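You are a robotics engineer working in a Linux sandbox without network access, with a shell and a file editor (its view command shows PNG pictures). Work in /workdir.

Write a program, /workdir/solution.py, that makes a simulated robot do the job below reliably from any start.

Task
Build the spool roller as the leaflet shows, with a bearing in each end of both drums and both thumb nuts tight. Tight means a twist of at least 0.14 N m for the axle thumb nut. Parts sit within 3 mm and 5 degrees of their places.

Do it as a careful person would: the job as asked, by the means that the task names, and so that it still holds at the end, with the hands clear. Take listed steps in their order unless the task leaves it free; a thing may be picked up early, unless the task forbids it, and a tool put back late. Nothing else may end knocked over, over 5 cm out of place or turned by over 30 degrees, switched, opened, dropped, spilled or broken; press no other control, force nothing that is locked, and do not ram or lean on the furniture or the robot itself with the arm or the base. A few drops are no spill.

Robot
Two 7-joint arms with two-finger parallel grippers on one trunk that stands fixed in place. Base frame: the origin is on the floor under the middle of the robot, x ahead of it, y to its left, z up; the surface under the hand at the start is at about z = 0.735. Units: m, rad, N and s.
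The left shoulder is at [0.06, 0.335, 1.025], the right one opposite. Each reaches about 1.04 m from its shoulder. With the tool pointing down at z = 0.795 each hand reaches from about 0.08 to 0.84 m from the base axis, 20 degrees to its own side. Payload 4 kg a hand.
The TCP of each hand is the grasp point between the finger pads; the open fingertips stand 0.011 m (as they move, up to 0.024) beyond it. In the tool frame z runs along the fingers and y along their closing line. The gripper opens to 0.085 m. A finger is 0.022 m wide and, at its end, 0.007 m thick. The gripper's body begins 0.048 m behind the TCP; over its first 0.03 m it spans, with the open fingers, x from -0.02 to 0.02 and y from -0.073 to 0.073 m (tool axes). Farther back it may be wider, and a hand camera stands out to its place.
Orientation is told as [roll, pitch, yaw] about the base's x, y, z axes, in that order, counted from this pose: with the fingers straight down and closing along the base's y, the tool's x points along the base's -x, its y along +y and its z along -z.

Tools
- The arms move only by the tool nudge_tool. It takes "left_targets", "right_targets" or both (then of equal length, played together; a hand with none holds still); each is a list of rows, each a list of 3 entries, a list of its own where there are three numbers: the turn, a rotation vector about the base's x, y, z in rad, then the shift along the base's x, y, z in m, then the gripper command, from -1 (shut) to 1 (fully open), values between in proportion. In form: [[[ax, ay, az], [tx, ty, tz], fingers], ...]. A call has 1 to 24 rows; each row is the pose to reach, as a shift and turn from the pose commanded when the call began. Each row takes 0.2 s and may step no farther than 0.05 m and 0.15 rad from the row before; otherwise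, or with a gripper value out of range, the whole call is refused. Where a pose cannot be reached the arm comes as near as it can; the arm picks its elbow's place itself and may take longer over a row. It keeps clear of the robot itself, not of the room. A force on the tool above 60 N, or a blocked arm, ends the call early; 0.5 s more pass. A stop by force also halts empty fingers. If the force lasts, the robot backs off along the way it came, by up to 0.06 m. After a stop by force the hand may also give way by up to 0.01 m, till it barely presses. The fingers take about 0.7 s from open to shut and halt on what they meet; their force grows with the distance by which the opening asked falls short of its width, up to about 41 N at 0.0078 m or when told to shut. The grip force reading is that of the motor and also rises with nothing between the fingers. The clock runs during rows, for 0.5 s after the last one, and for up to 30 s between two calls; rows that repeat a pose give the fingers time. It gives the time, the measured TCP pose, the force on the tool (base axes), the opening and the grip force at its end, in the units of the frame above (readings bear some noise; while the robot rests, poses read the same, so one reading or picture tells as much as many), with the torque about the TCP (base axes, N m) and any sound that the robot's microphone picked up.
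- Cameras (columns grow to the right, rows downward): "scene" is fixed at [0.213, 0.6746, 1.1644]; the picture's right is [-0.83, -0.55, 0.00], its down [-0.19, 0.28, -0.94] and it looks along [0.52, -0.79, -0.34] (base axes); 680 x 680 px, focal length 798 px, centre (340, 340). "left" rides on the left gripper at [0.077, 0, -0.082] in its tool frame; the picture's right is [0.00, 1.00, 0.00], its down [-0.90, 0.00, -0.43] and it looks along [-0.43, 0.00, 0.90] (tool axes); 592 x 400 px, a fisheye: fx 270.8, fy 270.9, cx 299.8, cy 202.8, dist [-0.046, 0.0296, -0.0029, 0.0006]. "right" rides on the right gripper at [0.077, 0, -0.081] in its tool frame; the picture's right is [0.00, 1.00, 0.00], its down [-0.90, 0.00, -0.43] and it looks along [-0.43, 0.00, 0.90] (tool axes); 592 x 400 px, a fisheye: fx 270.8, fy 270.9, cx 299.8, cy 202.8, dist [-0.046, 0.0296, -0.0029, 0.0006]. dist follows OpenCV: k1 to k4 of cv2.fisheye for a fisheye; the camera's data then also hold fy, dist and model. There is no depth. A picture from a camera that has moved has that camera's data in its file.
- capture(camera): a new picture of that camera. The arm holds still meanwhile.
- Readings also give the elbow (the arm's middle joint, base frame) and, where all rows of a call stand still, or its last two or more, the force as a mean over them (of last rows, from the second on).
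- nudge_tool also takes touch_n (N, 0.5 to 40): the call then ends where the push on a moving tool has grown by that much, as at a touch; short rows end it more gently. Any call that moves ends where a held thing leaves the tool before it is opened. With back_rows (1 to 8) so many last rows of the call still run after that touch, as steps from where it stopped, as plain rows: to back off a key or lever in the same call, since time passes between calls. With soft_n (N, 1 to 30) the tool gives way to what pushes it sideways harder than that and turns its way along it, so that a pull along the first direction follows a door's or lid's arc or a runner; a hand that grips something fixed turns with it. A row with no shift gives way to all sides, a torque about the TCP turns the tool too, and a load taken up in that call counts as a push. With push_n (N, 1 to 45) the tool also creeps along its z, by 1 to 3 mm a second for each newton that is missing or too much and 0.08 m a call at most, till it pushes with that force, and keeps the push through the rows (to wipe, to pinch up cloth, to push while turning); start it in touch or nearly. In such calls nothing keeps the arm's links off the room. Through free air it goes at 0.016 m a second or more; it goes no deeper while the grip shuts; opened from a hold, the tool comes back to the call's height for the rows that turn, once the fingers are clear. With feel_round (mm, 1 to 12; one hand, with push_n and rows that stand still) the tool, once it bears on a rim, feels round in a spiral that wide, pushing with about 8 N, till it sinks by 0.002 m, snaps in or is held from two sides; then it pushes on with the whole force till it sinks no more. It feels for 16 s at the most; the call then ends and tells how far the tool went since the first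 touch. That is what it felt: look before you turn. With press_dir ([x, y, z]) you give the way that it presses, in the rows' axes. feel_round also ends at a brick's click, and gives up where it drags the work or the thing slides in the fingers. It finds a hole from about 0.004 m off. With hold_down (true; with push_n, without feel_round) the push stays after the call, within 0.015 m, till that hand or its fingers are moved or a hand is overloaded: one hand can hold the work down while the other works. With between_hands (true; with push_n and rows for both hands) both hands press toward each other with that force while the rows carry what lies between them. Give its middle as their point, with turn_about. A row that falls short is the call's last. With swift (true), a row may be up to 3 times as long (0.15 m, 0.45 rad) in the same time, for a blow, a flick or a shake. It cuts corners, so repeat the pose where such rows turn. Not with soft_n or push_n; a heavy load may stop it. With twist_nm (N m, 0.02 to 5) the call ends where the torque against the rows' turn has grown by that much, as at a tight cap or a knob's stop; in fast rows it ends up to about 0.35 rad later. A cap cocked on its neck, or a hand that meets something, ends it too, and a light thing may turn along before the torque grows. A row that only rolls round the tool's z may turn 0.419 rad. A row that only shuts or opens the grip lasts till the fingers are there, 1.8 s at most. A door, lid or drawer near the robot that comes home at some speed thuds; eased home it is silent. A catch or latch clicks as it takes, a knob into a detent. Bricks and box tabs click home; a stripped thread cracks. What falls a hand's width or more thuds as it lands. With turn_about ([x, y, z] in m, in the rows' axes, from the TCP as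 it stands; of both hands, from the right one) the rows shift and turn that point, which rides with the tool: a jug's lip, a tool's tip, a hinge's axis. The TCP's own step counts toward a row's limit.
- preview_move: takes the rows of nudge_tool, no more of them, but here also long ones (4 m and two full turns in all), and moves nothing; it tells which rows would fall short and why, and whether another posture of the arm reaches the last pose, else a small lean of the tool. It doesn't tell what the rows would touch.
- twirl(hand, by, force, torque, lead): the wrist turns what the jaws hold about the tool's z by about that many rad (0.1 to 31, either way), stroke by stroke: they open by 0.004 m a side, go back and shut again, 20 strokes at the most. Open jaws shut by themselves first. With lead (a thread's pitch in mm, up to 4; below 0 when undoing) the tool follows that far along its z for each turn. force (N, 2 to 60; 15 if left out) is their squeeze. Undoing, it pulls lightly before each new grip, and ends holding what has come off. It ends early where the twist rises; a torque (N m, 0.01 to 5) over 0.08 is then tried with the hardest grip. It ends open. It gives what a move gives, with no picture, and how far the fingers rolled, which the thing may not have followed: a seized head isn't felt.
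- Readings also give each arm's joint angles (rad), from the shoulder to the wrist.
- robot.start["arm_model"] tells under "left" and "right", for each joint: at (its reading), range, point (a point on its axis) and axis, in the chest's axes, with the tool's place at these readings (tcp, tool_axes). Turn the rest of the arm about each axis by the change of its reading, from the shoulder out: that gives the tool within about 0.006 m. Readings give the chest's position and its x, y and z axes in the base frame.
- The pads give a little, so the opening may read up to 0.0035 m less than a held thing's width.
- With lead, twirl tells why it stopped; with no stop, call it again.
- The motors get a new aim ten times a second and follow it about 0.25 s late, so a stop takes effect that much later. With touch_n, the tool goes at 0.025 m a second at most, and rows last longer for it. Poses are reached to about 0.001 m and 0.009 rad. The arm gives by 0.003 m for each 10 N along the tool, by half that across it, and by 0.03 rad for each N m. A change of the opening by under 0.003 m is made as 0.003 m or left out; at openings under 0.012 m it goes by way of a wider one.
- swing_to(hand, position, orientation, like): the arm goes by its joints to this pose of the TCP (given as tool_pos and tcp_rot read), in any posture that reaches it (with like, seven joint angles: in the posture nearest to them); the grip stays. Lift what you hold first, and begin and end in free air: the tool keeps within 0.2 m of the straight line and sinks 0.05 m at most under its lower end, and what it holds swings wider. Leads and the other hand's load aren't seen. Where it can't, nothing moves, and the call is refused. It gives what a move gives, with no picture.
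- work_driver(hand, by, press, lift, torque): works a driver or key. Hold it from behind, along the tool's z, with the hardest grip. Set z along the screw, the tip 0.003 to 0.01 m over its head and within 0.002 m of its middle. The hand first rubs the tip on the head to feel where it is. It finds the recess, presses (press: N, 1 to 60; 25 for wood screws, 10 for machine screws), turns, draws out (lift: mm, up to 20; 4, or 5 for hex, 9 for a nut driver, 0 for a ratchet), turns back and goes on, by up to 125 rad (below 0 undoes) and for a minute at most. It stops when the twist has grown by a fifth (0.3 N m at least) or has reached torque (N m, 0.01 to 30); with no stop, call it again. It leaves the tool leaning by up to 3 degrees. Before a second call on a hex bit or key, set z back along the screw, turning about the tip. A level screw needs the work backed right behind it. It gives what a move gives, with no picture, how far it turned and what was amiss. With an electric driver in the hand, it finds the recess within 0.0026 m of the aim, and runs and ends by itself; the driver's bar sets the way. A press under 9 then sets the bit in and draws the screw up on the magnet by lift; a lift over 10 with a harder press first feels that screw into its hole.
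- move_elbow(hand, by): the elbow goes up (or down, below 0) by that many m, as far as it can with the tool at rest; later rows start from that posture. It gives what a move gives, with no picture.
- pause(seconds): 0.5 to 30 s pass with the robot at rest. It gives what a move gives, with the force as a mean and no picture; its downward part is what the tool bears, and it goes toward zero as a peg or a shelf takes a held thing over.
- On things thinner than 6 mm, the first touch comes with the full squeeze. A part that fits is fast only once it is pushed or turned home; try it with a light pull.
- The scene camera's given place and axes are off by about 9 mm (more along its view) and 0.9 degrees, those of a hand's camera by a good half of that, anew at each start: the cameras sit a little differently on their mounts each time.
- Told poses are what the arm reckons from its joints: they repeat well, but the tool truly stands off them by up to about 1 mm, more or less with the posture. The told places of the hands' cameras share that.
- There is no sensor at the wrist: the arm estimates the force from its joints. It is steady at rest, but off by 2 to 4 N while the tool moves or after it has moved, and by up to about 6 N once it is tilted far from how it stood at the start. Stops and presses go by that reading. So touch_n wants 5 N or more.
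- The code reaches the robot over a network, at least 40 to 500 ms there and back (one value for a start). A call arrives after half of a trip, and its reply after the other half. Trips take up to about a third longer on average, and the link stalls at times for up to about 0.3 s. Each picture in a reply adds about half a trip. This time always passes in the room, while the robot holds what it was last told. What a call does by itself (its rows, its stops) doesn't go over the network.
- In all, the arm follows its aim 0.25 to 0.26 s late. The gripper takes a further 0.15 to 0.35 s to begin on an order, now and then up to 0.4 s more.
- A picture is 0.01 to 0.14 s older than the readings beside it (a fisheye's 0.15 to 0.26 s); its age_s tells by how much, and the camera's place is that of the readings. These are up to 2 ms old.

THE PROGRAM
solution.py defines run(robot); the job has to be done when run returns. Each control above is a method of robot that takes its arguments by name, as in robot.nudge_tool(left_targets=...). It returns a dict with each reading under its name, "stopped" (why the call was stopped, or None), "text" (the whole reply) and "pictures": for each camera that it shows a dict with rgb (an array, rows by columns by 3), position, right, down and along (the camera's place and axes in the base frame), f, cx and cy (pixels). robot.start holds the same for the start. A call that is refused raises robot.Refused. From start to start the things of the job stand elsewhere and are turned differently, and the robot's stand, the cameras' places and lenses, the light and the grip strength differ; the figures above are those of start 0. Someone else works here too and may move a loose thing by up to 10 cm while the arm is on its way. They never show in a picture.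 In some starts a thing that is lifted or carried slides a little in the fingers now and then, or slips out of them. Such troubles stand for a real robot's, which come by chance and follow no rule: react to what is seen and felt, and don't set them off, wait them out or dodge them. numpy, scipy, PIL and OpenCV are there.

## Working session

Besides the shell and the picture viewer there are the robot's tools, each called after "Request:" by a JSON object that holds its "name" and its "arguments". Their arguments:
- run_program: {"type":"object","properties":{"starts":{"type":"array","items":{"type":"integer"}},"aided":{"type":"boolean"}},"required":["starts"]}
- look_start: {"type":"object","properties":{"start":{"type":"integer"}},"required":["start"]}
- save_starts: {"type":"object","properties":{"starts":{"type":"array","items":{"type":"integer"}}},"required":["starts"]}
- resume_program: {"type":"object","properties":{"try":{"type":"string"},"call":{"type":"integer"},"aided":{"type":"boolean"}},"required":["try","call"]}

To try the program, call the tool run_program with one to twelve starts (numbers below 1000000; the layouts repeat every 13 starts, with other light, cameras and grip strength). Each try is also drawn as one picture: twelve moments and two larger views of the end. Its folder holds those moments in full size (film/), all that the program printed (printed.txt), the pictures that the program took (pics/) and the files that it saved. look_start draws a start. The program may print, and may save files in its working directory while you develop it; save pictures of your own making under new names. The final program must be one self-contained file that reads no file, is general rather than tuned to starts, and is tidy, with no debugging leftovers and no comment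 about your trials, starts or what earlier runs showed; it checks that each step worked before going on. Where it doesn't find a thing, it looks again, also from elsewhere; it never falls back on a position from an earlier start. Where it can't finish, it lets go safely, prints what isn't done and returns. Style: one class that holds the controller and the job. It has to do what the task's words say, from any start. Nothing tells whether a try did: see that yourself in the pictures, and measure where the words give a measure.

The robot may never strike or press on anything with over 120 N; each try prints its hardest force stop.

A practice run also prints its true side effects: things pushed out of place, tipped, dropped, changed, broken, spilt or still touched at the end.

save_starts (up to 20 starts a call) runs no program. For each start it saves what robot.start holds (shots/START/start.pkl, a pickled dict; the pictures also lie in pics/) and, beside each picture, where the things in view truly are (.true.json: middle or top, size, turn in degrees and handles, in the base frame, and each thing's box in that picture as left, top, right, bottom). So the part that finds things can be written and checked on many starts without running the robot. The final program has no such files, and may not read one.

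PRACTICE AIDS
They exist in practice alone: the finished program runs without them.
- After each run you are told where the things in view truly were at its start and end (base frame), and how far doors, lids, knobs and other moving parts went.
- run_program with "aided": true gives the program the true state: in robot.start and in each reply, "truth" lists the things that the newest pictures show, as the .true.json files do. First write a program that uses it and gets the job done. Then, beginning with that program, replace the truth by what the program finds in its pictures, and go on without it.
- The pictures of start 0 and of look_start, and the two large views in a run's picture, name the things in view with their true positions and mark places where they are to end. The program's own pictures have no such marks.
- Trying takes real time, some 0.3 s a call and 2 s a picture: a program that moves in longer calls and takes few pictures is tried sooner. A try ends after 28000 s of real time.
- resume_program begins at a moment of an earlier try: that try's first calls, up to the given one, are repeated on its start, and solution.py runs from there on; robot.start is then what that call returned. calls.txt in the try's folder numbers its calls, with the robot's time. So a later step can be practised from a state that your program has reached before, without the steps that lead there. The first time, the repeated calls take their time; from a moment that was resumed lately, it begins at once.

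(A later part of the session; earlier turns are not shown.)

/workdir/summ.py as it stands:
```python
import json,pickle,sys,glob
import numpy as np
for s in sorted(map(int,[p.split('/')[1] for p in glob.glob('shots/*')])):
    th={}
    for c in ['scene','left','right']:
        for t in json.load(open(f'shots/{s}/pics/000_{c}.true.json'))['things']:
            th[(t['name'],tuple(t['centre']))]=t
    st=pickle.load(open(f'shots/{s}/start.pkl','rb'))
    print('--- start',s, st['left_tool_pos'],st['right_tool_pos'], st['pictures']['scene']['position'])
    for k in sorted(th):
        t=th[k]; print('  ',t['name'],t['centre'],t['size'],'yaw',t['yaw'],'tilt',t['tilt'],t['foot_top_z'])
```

View /workdir/v/scenes0.png

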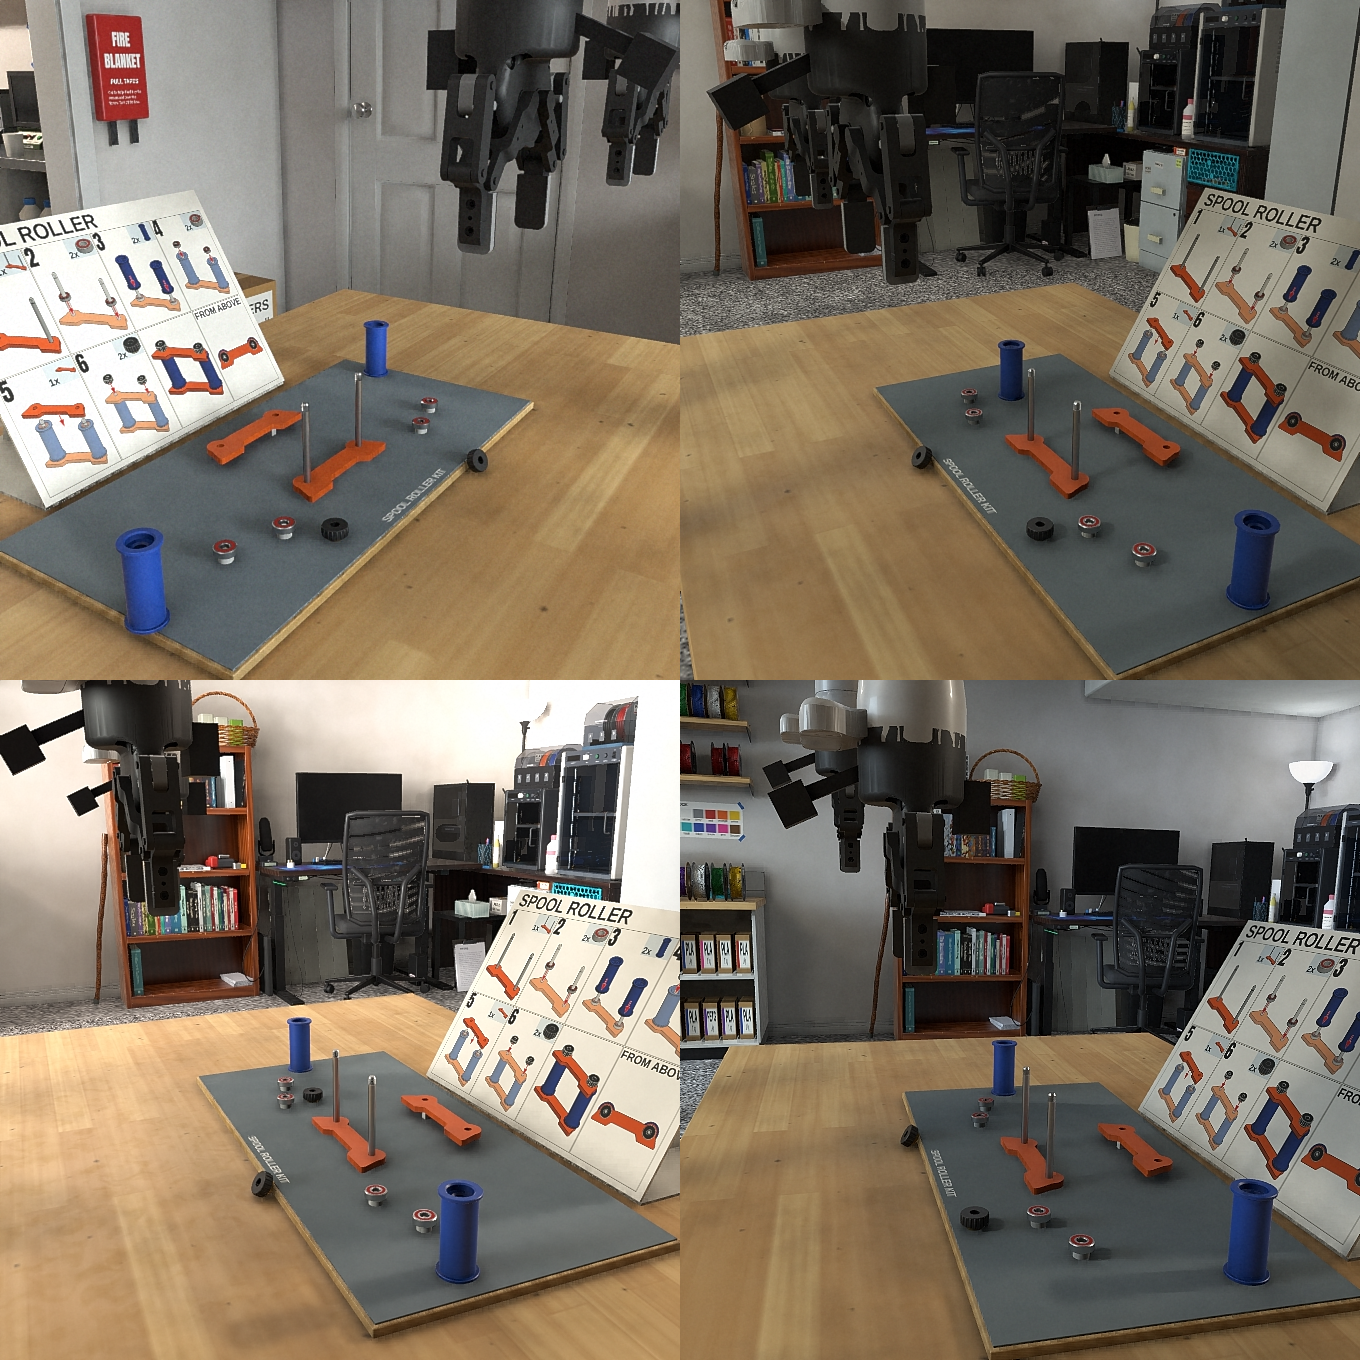

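View /workdir/v/scenes1.png

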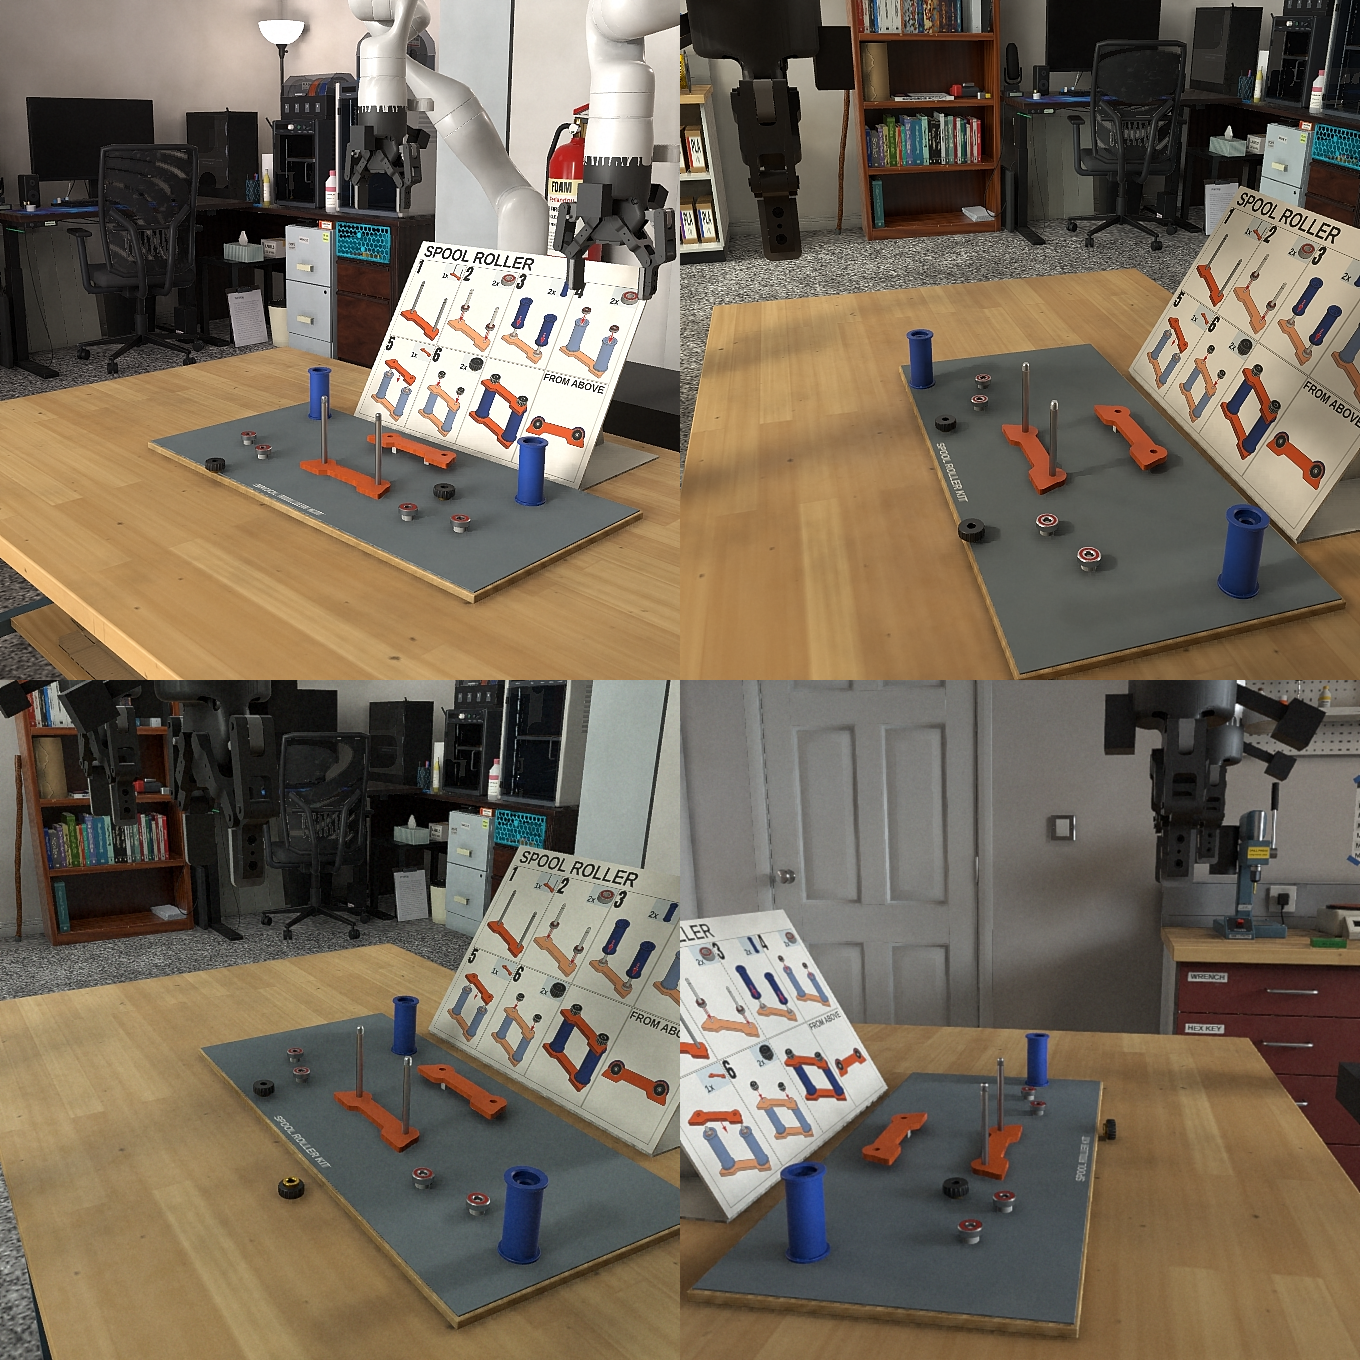

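View /workdir/v/scenes2.png

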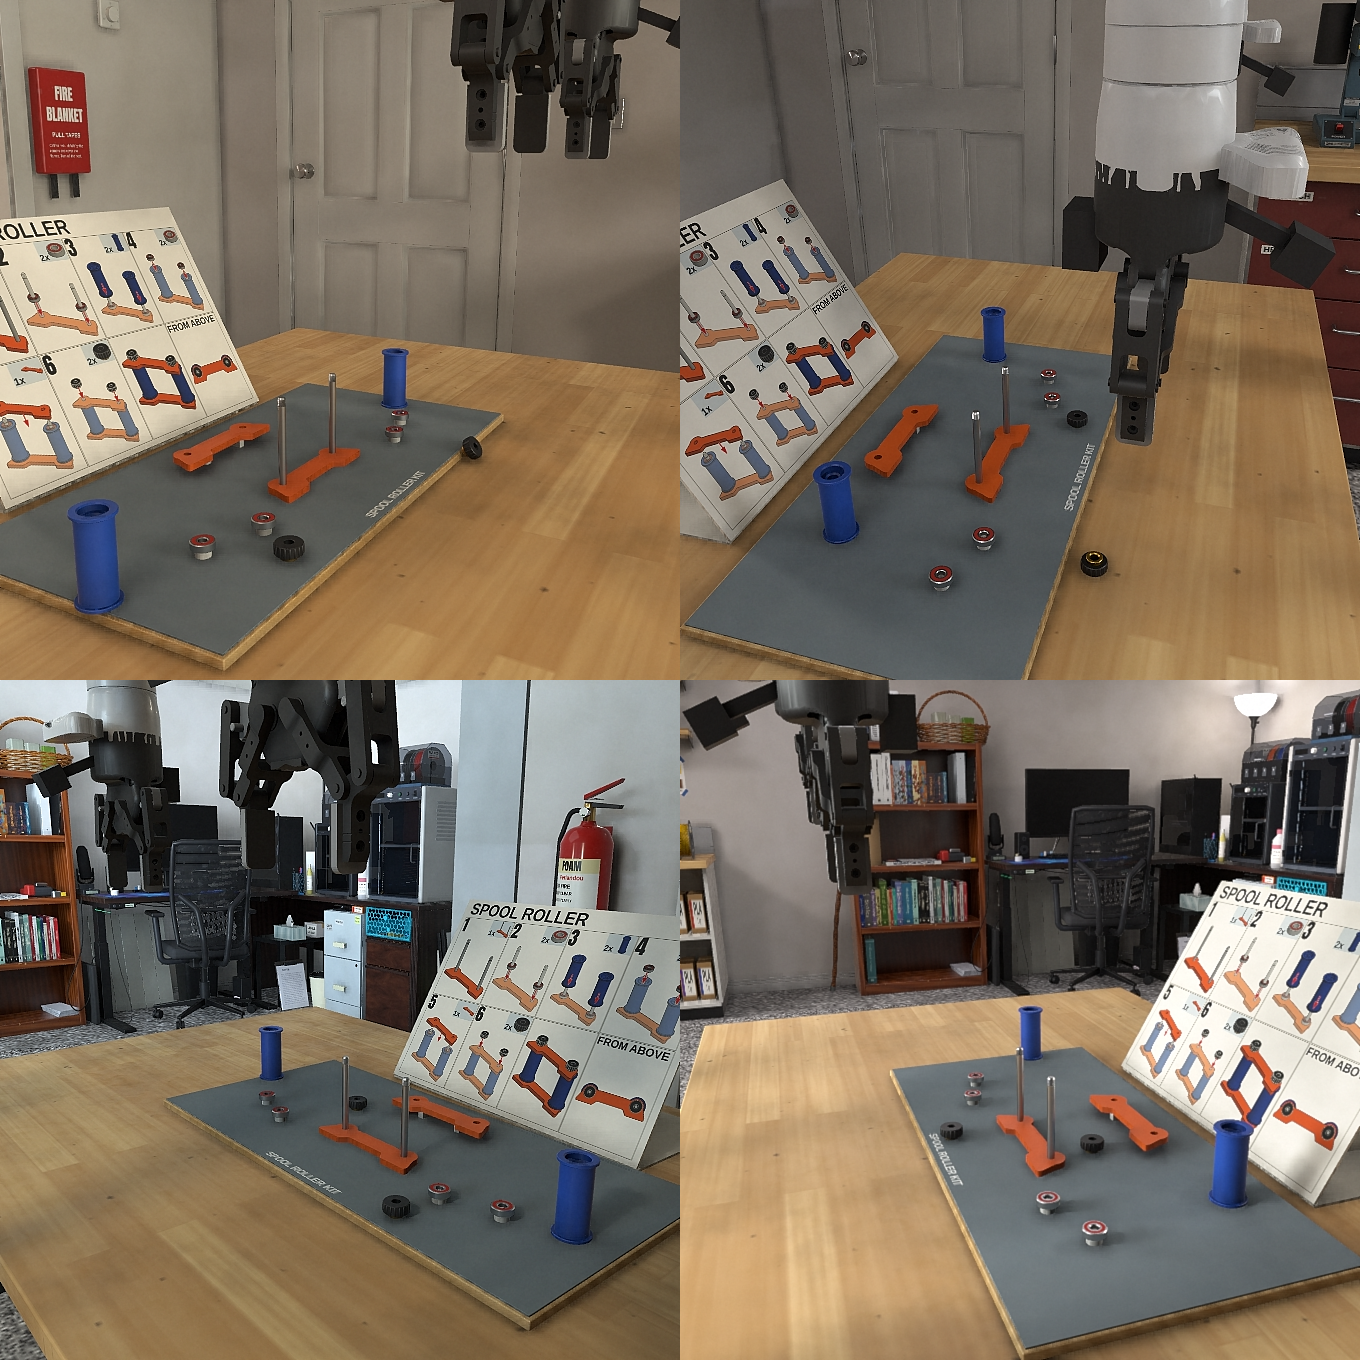

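```bash
cd /workdir; python3 -c "
from PIL import Image
im=Image.open('shots/4/pics/000_scene.png')
im.crop((340,230,660,500)).resize((1440,1215),Image.LANCZOS).save('v/leaf.png')
W=Image.new('RGB',(1184,800))
W.paste(Image.open('shots/4/pics/000_left.png'),(0,0));W.paste(Image.open('shots/4/pics/000_right.png'),(592,0))
W.paste(Image.open('shots/11/pics/000_left.png'),(0,400));W.paste(Image.open('shots/11/pics/000_right.png'),(592,400))
W.save('v/h4.png')
"
```

```text
(no output)
```

View /workdir/v/leaf.png

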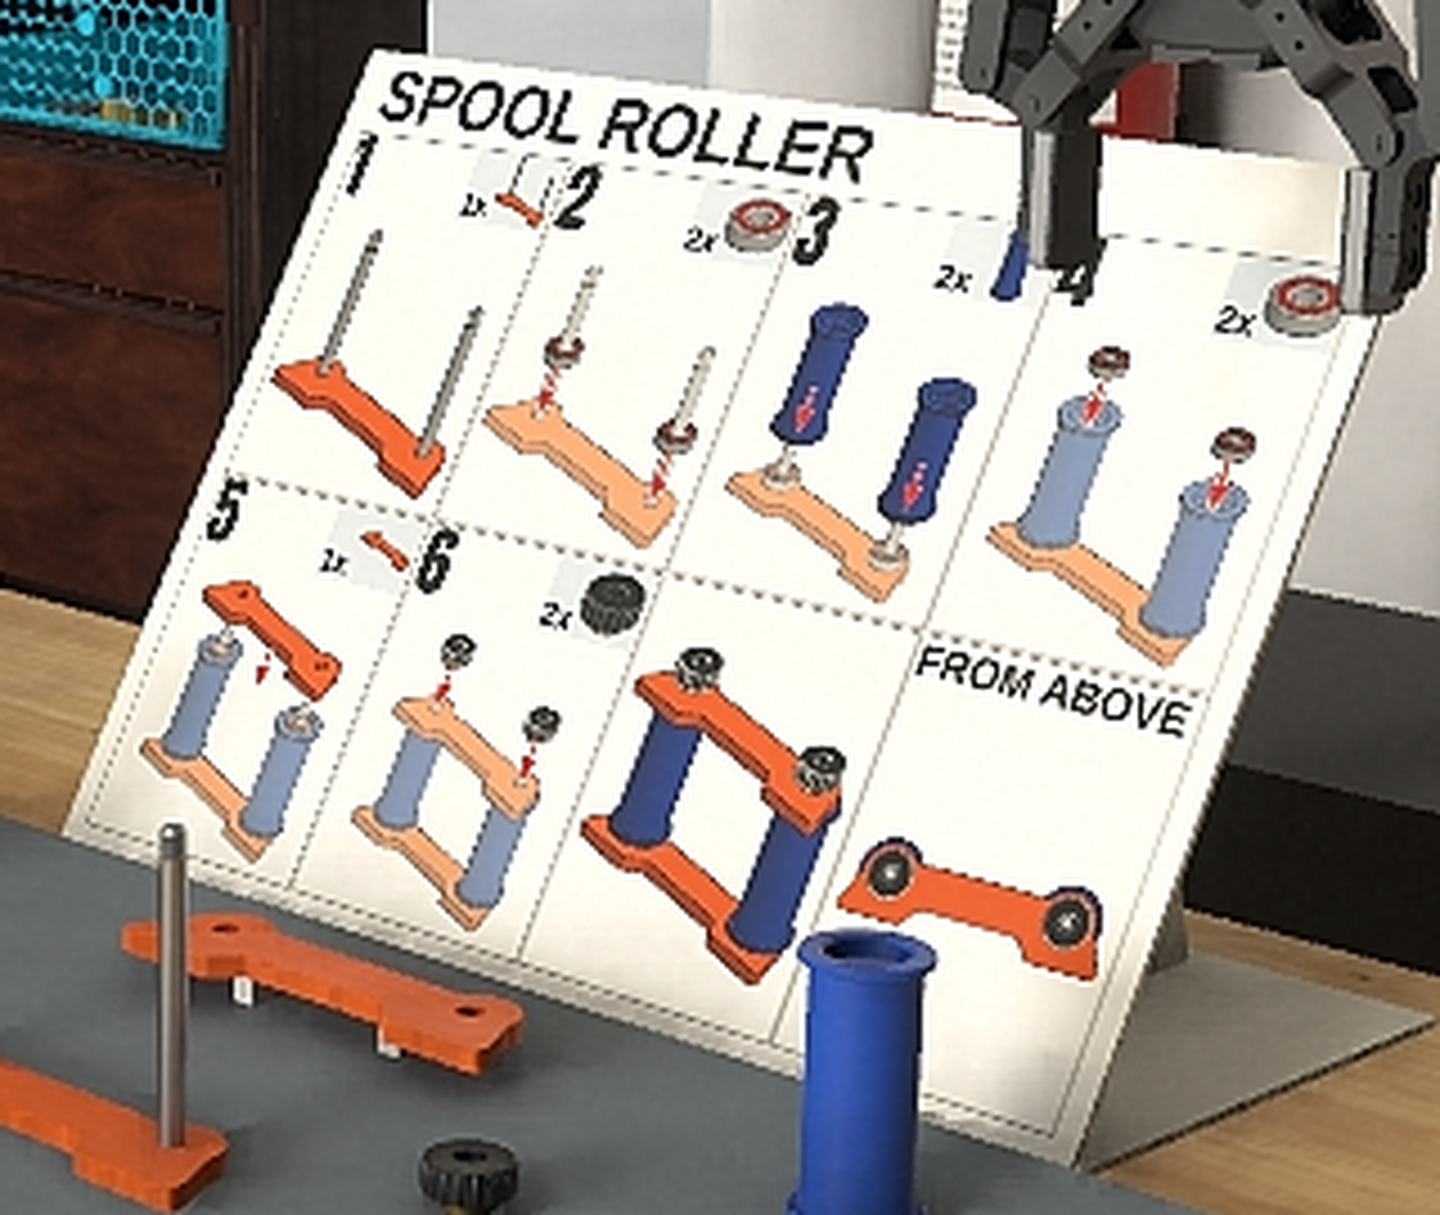

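View /workdir/v/h4.png

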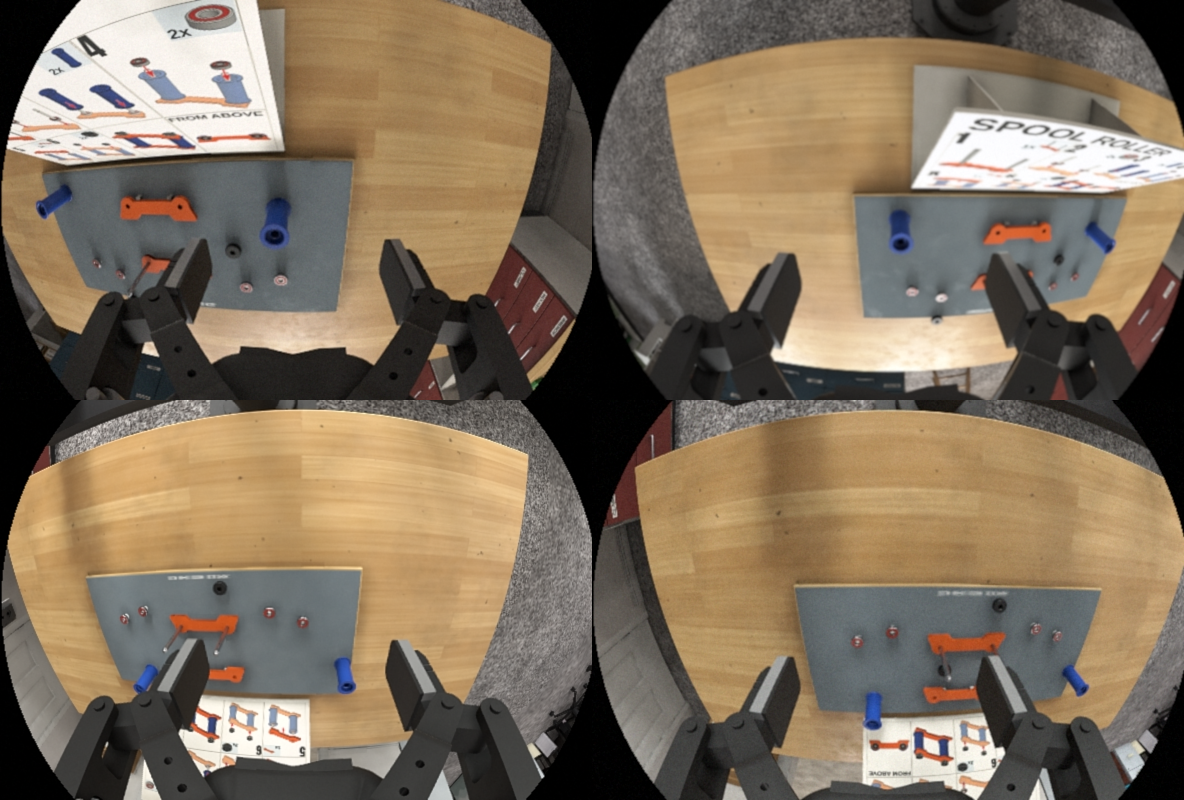

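```bash
cd /workdir; cat > solution.py <<'E'
import numpy as np, os, time
from scipy.spatial.transform import Rotation as Rot
R0=np.diag([-1.,1,-1])
class X:
    def __init__(s,robot):
        s.r=robot; s.last=robot.start; s.g={'left':1.,'right':1.}
    def pose(s,h):
        return np.array(s.last[h+'_tool_pos']), Rot.from_euler('xyz',s.last[h+'_tcp_rot']).as_matrix()@R0
    def go(s,h,p,R=None,g=None,step=0.04,**kw):
        p0,Ra=s.pose(h)
        if R is None: R=Ra
        if g is not None: s.g[h]=g
        d=np.array(p)-p0; w=Rot.from_matrix(R@Ra.T).as_rotvec()
        n=int(max(1,np.ceil(np.linalg.norm(d)/step),np.ceil(np.linalg.norm(w)/0.14)))
        rows=[[list(w*(i+1)/n),list(d*(i+1)/n),s.g[h]] for i in range(n)]
        s.last=s.r.nudge_tool(**{h+'_targets':rows},**kw)
        p1,R1=s.pose(h)
        print(h,'go',np.round(p,4),'err',np.round(p1-p,4),np.round(Rot.from_matrix(R1@R.T).as_rotvec(),4),s.last['stopped'],s.last['time'],list(s.last['pictures']))
def ori(yaw,tilt):
    return Rot.from_euler('z',yaw,degrees=True).as_matrix()@Rot.from_euler('y',-tilt,degrees=True).as_matrix()@R0
def run(robot):
    print(os.getcwd(), os.listdir('.'), os.path.exists('/workdir/summ.py'))
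    print([a for a in dir(robot) if not a.startswith('_')])
    x=X(robot)
    x.go('left',[0.6,0.15,0.92],ori(0,0))
    print(x.last['text']); print(x.last.keys())
    c=robot.capture(camera='left'); print(c['text'],c.keys())
    x.go('left',[0.66,0.155,0.79],ori(0,0)); robot.capture(camera='left')
    x.go('left',[0.755,0.125,0.78],ori(0,20)); robot.capture(camera='left')
    x.go('left',[0.755,0.125,0.88],ori(0,30))
    x.go('left',[0.68,0.075,0.87],ori(0,0)); robot.capture(camera='left')
    x.go('left',[0.68,0.075,0.87],ori(0,40)); robot.capture(camera='left'); robot.capture(camera='scene')
    x.go('left',[0.79,0.02,0.87],ori(0,40))
    x.go('left',[0.79,0.02,0.82],ori(0,40)); robot.capture(camera='left')
    x.go('left',[0.75,0.1,0.9],ori(0,40))
    x.go('left',[0.735,0.305,0.87],ori(0,40))
    x.go('left',[0.735,0.305,0.83],ori(0,40)); robot.capture(camera='left')
    x.go('left',[0.7,0.3,0.92],ori(0,20))
    x.go('left',[0.55,0.3,0.92],ori(0,0))
    x.go('right',[0.6,-0.1,0.9],ori(0,0))
    x.go('right',[0.6,-0.108,0.78],ori(0,-15)); robot.capture(camera='right')
    r=robot.preview_move(right_targets=[[[0,0,0],[0.3,0,0.1],1]]); print(r['text'],r.keys())
    x.go('right',[0.6,-0.1,0.9],ori(0,0))
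    x.go('right',[0.5,-0.1,0.9],ori(0,0))
    for g in [0.5,0,-0.4,-0.5,-0.8,-1]:
        r=robot.nudge_tool(right_targets=[[[0,0,0],[0,0,0],g]]); print(g,r['right_grip_width'],r['right_finger_force'],r['time']); robot.capture(camera='right')
E
```

```text
(no output)
```

Request:
{"name": "run_program", "arguments": {"starts": [10], "aided": true}}

```text
start 10: the program ran to its end; ended at 37 s after 39 calls; force stops 0; side effects: none; picture: runs/002_start10/film.png
truly, at the start (base frame, m): drum bearing middle [0.635, 0.155, 0.756], turned -90.0 degrees; roller drum middle [0.723, 0.305, 0.783], turned -168.0 degrees; drum bearing middle [0.655, 0.215, 0.756], turned -90.0 degrees; drum bearing middle [0.635, -0.115, 0.756], turned -90.0 degrees; roller drum middle [0.682, -0.231, 0.783], turned -74.0 degrees; drum bearing middle [0.655, -0.175, 0.756], turned -90.0 degrees; loose cheek middle [0.786, 0.02, 0.758], turned -90.0 degrees; axle thumb nut middle [0.736, 0.125, 0.753], turned 102.0 degrees; axle thumb nut middle [0.584, -0.108, 0.753], turned 162.0 degrees; axle cheek middle [0.666, 0.02, 0.794], turned -90.0 degrees; spool roller kit board middle [0.705, 0.02, 0.746], turned -90.0 degrees
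truly, at the end (base frame, m): drum bearing middle [0.635, 0.155, 0.756], turned -90.0 degrees; roller drum middle [0.723, 0.305, 0.783], turned -168.0 degrees; drum bearing middle [0.655, 0.215, 0.756], turned -90.0 degrees; drum bearing middle [0.635, -0.115, 0.756], turned -90.0 degrees; roller drum middle [0.682, -0.231, 0.783], turned -74.0 degrees; drum bearing middle [0.655, -0.175, 0.756], turned -90.0 degrees; loose cheek middle [0.786, 0.02, 0.758], turned -90.0 degrees; axle thumb nut middle [0.736, 0.125, 0.753], turned 102.0 degrees; axle thumb nut middle [0.584, -0.108, 0.753], turned 162.0 degrees; axle cheek middle [0.666, 0.019, 0.794], turned -90.0 degrees; spool roller kit board middle [0.705, 0.02, 0.746], turned -90.0 degrees
low a turn about the tool's z of: [0.698, -6.283]
chest position: [0.0, -0.0001, 1.0245]
chest axes: [[1.0, 0.0, 0.0], [0.0, 1.0, 0.0], [0.0, 0.0, 1.0]]
dict_keys(['stopped', 'text', 'time', 'left_tool_pos', 'left_tcp_rot', 'left_force', 'left_torque', 'left_grip_width', 'left_finger_force', 'left_joint angles', 'left_elbow', 'right_tool_pos', 'right_tcp_rot', 'right_force', 'right_torque', 'right_grip_width', 'right_finger_force', 'right_joint angles', 'right_elbow', "left joints allow a turn about the tool's z of", 'chest position', 'chest axes', 'truth', 'pictures'])
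taken dict_keys(['stopped', 'text', 'taken', 'truth', 'pictures'])
left go [0.66  0.155 0.79 ] err [ 0.0001  0.0002 -0.0002] [0. 0. 0.] None 3.3 []
left go [0.755 0.125 0.78 ] err [-0.0005  0.0003  0.0006] [-0.0019  0.0021  0.0013] None 4.7 []
left go [0.755 0.125 0.88 ] err [-0.0001  0.0007 -0.0008] [ 0.0017 -0.0034 -0.001 ] None 6.1 []
left go [0.68  0.075 0.87 ] err [0.0011 0.0004 0.0009] [ 0.002 -0.002  0.002] None 7.5 []
left go [0.68  0.075 0.87 ] err [-0.001  -0.001   0.0005] [-0.0038  0.0001 -0.0052] None 9.6 []
left go [0.79 0.02 0.87] err [-0.0001 -0.0006  0.0001] [ 0.0015  0.0001 -0.0017] None 12.2 []
left go [0.79 0.02 0.82] err [ 0.0003 -0.0004 -0.0001] [ 0.0015  0.0001 -0.0017] None 13.3 []
left go [0.75 0.1  0.9 ] err [ 0.0007  0.0004 -0.0004] [-0.      0.0001  0.005 ] None 15.7 []
left go [0.735 0.305 0.87 ] err [-0.0003  0.0003 -0.0004] [ 0.0023 -0.0019 -0.0021] None 17.6 []
left go [0.735 0.305 0.83 ] err [0.0001 0.0002 0.0005] [-0.0054  0.0001 -0.0025] None 18.6 []
left go [0.7  0.3  0.92] err [ 0.0001  0.     -0.001 ] [0.0019 0.0031 0.0057] None 20.4 []
left go [0.55 0.3  0.92] err [-0.0003 -0.0006  0.0007] [ 0.004 -0.005 -0.003] None 21.9 []
right go [ 0.6 -0.1  0.9] err [ 0.      0.0006 -0.0003] [-0.002  0.004  0.   ] None 23.9 []
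right go [ 0.6   -0.108  0.78 ] err [-0.0002 -0.001   0.0001] [ 0.0058 -0.0068 -0.0015] None 25.3 []
right hand would fall short: row 1 (row 1: joint 4 at its end (1 is at the shoulder); short by 0.233 m and 0.0 rad; no clear posture reaches the last pose from here) dict_keys(['stopped', 'text', 'right hand would fall short', 'truth', 'pictures'])
right go [ 0.6 -0.1  0.9] err [ 0.     -0.0002 -0.0004] [-0.002  0.005 -0.002] None 27.1 []
right go [ 0.5 -0.1  0.9] err [-0.0006 -0.0005 -0.0002] [-0.003 -0.004 -0.002] None 28.3 []
0.5 0.064 0.0 29.7
0 0.042 0.0 31.1
-0.4 0.0252 0.0 32.5
-0.5 0.0211 0.0 34.0
-0.8 0.0084 0.1 35.4
-1 0.0 30.2 36.7
```

```bash
cd /workdir; ls -R runs/002_start10 | head -80; head -40 runs/002_start10/printed.txt; head -20 runs/002_start10/calls.txt
cat > mont.py <<'E'
import sys
from PIL import Image
# usage: mont.py out cols scale [x0,y0,x1,y1|-] files...
out,cols,sc,box=sys.argv[1],int(sys.argv[2]),float(sys.argv[3]),sys.argv[4]
ims=[Image.open(f).convert('RGB') for f in sys.argv[5:]]
if box!='-': ims=[i.crop(tuple(map(int,box.split(',')))) for i in ims]
ims=[i.resize((int(i.width*sc),int(i.height*sc)),Image.BICUBIC) for i in ims]
w=max(i.width for i in ims);h=max(i.height for i in ims)
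W=Image.new('RGB',(w*cols,h*((len(ims)+cols-1)//cols)))
for k,i in enumerate(ims): W.paste(i,((k%cols)*w,(k//cols)*h))
W.save(out)
E
```

```text
runs/002_start10:
calls.txt
film
film.png
pics
printed.txt
solution.py

runs/002_start10/film:
00_0s.png
01_6s.png
02_6s.png
03_10s.png
04_16s.png
05_16s.png
06_22s.png
07_22s.png
08_27s.png
09_32s.png
10_32s.png
11_37s.png

runs/002_start10/pics:
000_left.json
000_left.png
000_right.json
000_right.png
000_scene.json
000_scene.png
002_left.json
002_left.png
004_left.json
004_left.png
006_left.json
006_left.png
010_left.json
010_left.png
012_left.json
012_left.png
013_scene.json
013_scene.png
016_left.json
016_left.png
021_left.json
021_left.png
027_right.json
027_right.png
033_right.json
033_right.png
035_right.json
035_right.png
038_right.json
038_right.png
040_right.json
040_right.png
042_right.json
042_right.png
044_right.json
044_right.png
/workdir/runs/002_start10 ['.link', 'solution.py', 'printed.txt', 'pics'] True
['Refused', 'start']
left go [0.6  0.15 0.92] err [ 0.     -0.0007  0.    ] [ 0.002  0.002 -0.   ] None 1.6 []
time: 1.6
left_tool_pos: [0.6, 0.1493, 0.92]
left_tcp_rot: [0.002, 0.002, 0.0]
left_force: [-0.8, 0.5, -1.3]
left_torque: [-0.06, -0.13, 0.12]
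left_grip_width: 0.0853
left_finger_force: 0.1
left_joint angles: [0.127, 0.754, -0.386, 1.208, 0.276, 1.232, 2.632]
left_elbow: [0.3451, 0.2991, 1.3331]
right_tool_pos: [0.4225, -0.1824, 1.0766]
right_tcp_rot: [0.0, 0.0, -0.002]
right_force: [0.1, 0.5, -0.1]
right_torque: [-0.21, 0.05, 0.0]
right_grip_width: 0.0853
right_finger_force: 0.1
right_joint angles: [-0.253, 0.293, -0.855, 1.52, 0.222, 1.429, 2.529]
right_elbow: [0.171, -0.3669, 1.429]
left joints allow a turn about the tool's z of: [0.698, -6.283]
chest position: [0.0, -0.0001, 1.0245]
chest axes: [[1.0, 0.0, 0.0], [0.0, 1.0, 0.0], [0.0, 0.0, 1.0]]
dict_keys(['stopped', 'text', 'time', 'left_tool_pos', 'left_tcp_rot', 'left_force', 'left_torque', 'left_grip_width', 'left_finger_force', 'left_joint angles', 'left_elbow', 'right_tool_pos', 'right_tcp_rot', 'right_force', 'right_torque', 'right_grip_width', 'right_finger_force', 'right_joint angles', 'right_elbow', "left joints allow a turn about the tool's z of", 'chest position', 'chest axes', 'truth', 'pictures'])
taken dict_keys(['stopped', 'text', 'taken', 'truth', 'pictures'])
left go [0.66  0.155 0.79 ] err [ 0.0001  0.0002 -0.0002] [0. 0. 0.] None 3.3 []
left go [0.755 0.125 0.78 ] err [-0.0005  0.0003  0.0006] [-0.0019  0.0021  0.0013] None 4.7 []
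left go [0.755 0.125 0.88 ] err [-0.0001  0.0007 -0.0008] [ 0.0017 -0.0034 -0.001 ] None 6.1 []
left go [0.68  0.075 0.87 ] err [0.0011 0.0004 0.0009] [ 0.002 -0.002  0.002] None 7.5 []
left go [0.68  0.075 0.87 ] err [-0.001  -0.001   0.0005] [-0.0038  0.0001 -0.0052] None 9.6 []
left go [0.79 0.02 0.87] err [-0.0001 -0.0006  0.0001] [ 0.0015  0.0001 -0.0017] None 12.2 []
left go [0.79 0.02 0.82] err [ 0.0003 -0.0004 -0.0001] [ 0.0015  0.0001 -0.0017] None 13.3 []
left go [0.75 0.1  0.9 ] err [ 0.0007  0.0004 -0.0004] [-0.      0.0001  0.005 ] None 15.7 []
left go [0.735 0.305 0.87 ] err [-0.0003  0.0003 -0.0004] [ 0.0023 -0.0019 -0.0021] None 17.6 []
left go [0.735 0.305 0.83 ] err [0.0001 0.0002 0.0005] [-0.0054  0.0001 -0.0025] None 18.6 []
left go [0.7  0.3  0.92] err [ 0.0001  0.     -0.001 ] [0.0019 0.0031 0.0057] None 20.4 []
left go [0.55 0.3  0.92] err [-0.0003 -0.0006  0.0007] [ 0.004 -0.005 -0.003] None 21.9 []
right go [ 0.6 -0.1  0.9] err [ 0.      0.0006 -0.0003] [-0.002  0.004  0.   ] None 23.9 []
right go [ 0.6   -0.108  0.78 ] err [-0.0002 -0.001   0.0001] [ 0.0058 -0.0068 -0.0015] None 25.3 []
right hand would fall short: row 1 (row 1: joint 4 at its end (1 is at the shoulder); short by 0.233 m and 0.0 rad; no clear posture reaches the last pose from here) dict_keys(['stopped', 'text', 'right hand would fall short', 'truth', 'pictures'])
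1 1.6 s nudge_tool
2 1.7 s capture
3 3.3 s nudge_tool
4 3.4 s capture
5 4.7 s nudge_tool
6 4.8 s capture
7 6.1 s nudge_tool
8 7.5 s nudge_tool
9 7.7 s capture
10 9.6 s nudge_tool
11 9.8 s capture
12 9.9 s capture
13 12.2 s nudge_tool
14 13.3 s nudge_tool
15 13.4 s capture
16 15.7 s nudge_tool
17 17.6 s nudge_tool
18 18.6 s nudge_tool
19 18.7 s capture
20 20.4 s nudge_tool
```

```bash
cd /workdir; P=runs/002_start10/pics; python3 mont.py v/a.png 2 1.3 - $P/002_left.png $P/004_left.png $P/006_left.png $P/010_left.png $P/012_left.png $P/016_left.png;  python3 mont.py v/b.png 2 1.3 - $P/021_left.png $P/027_right.png $P/038_right.png $P/044_right.png
```

```text
(no output)
```

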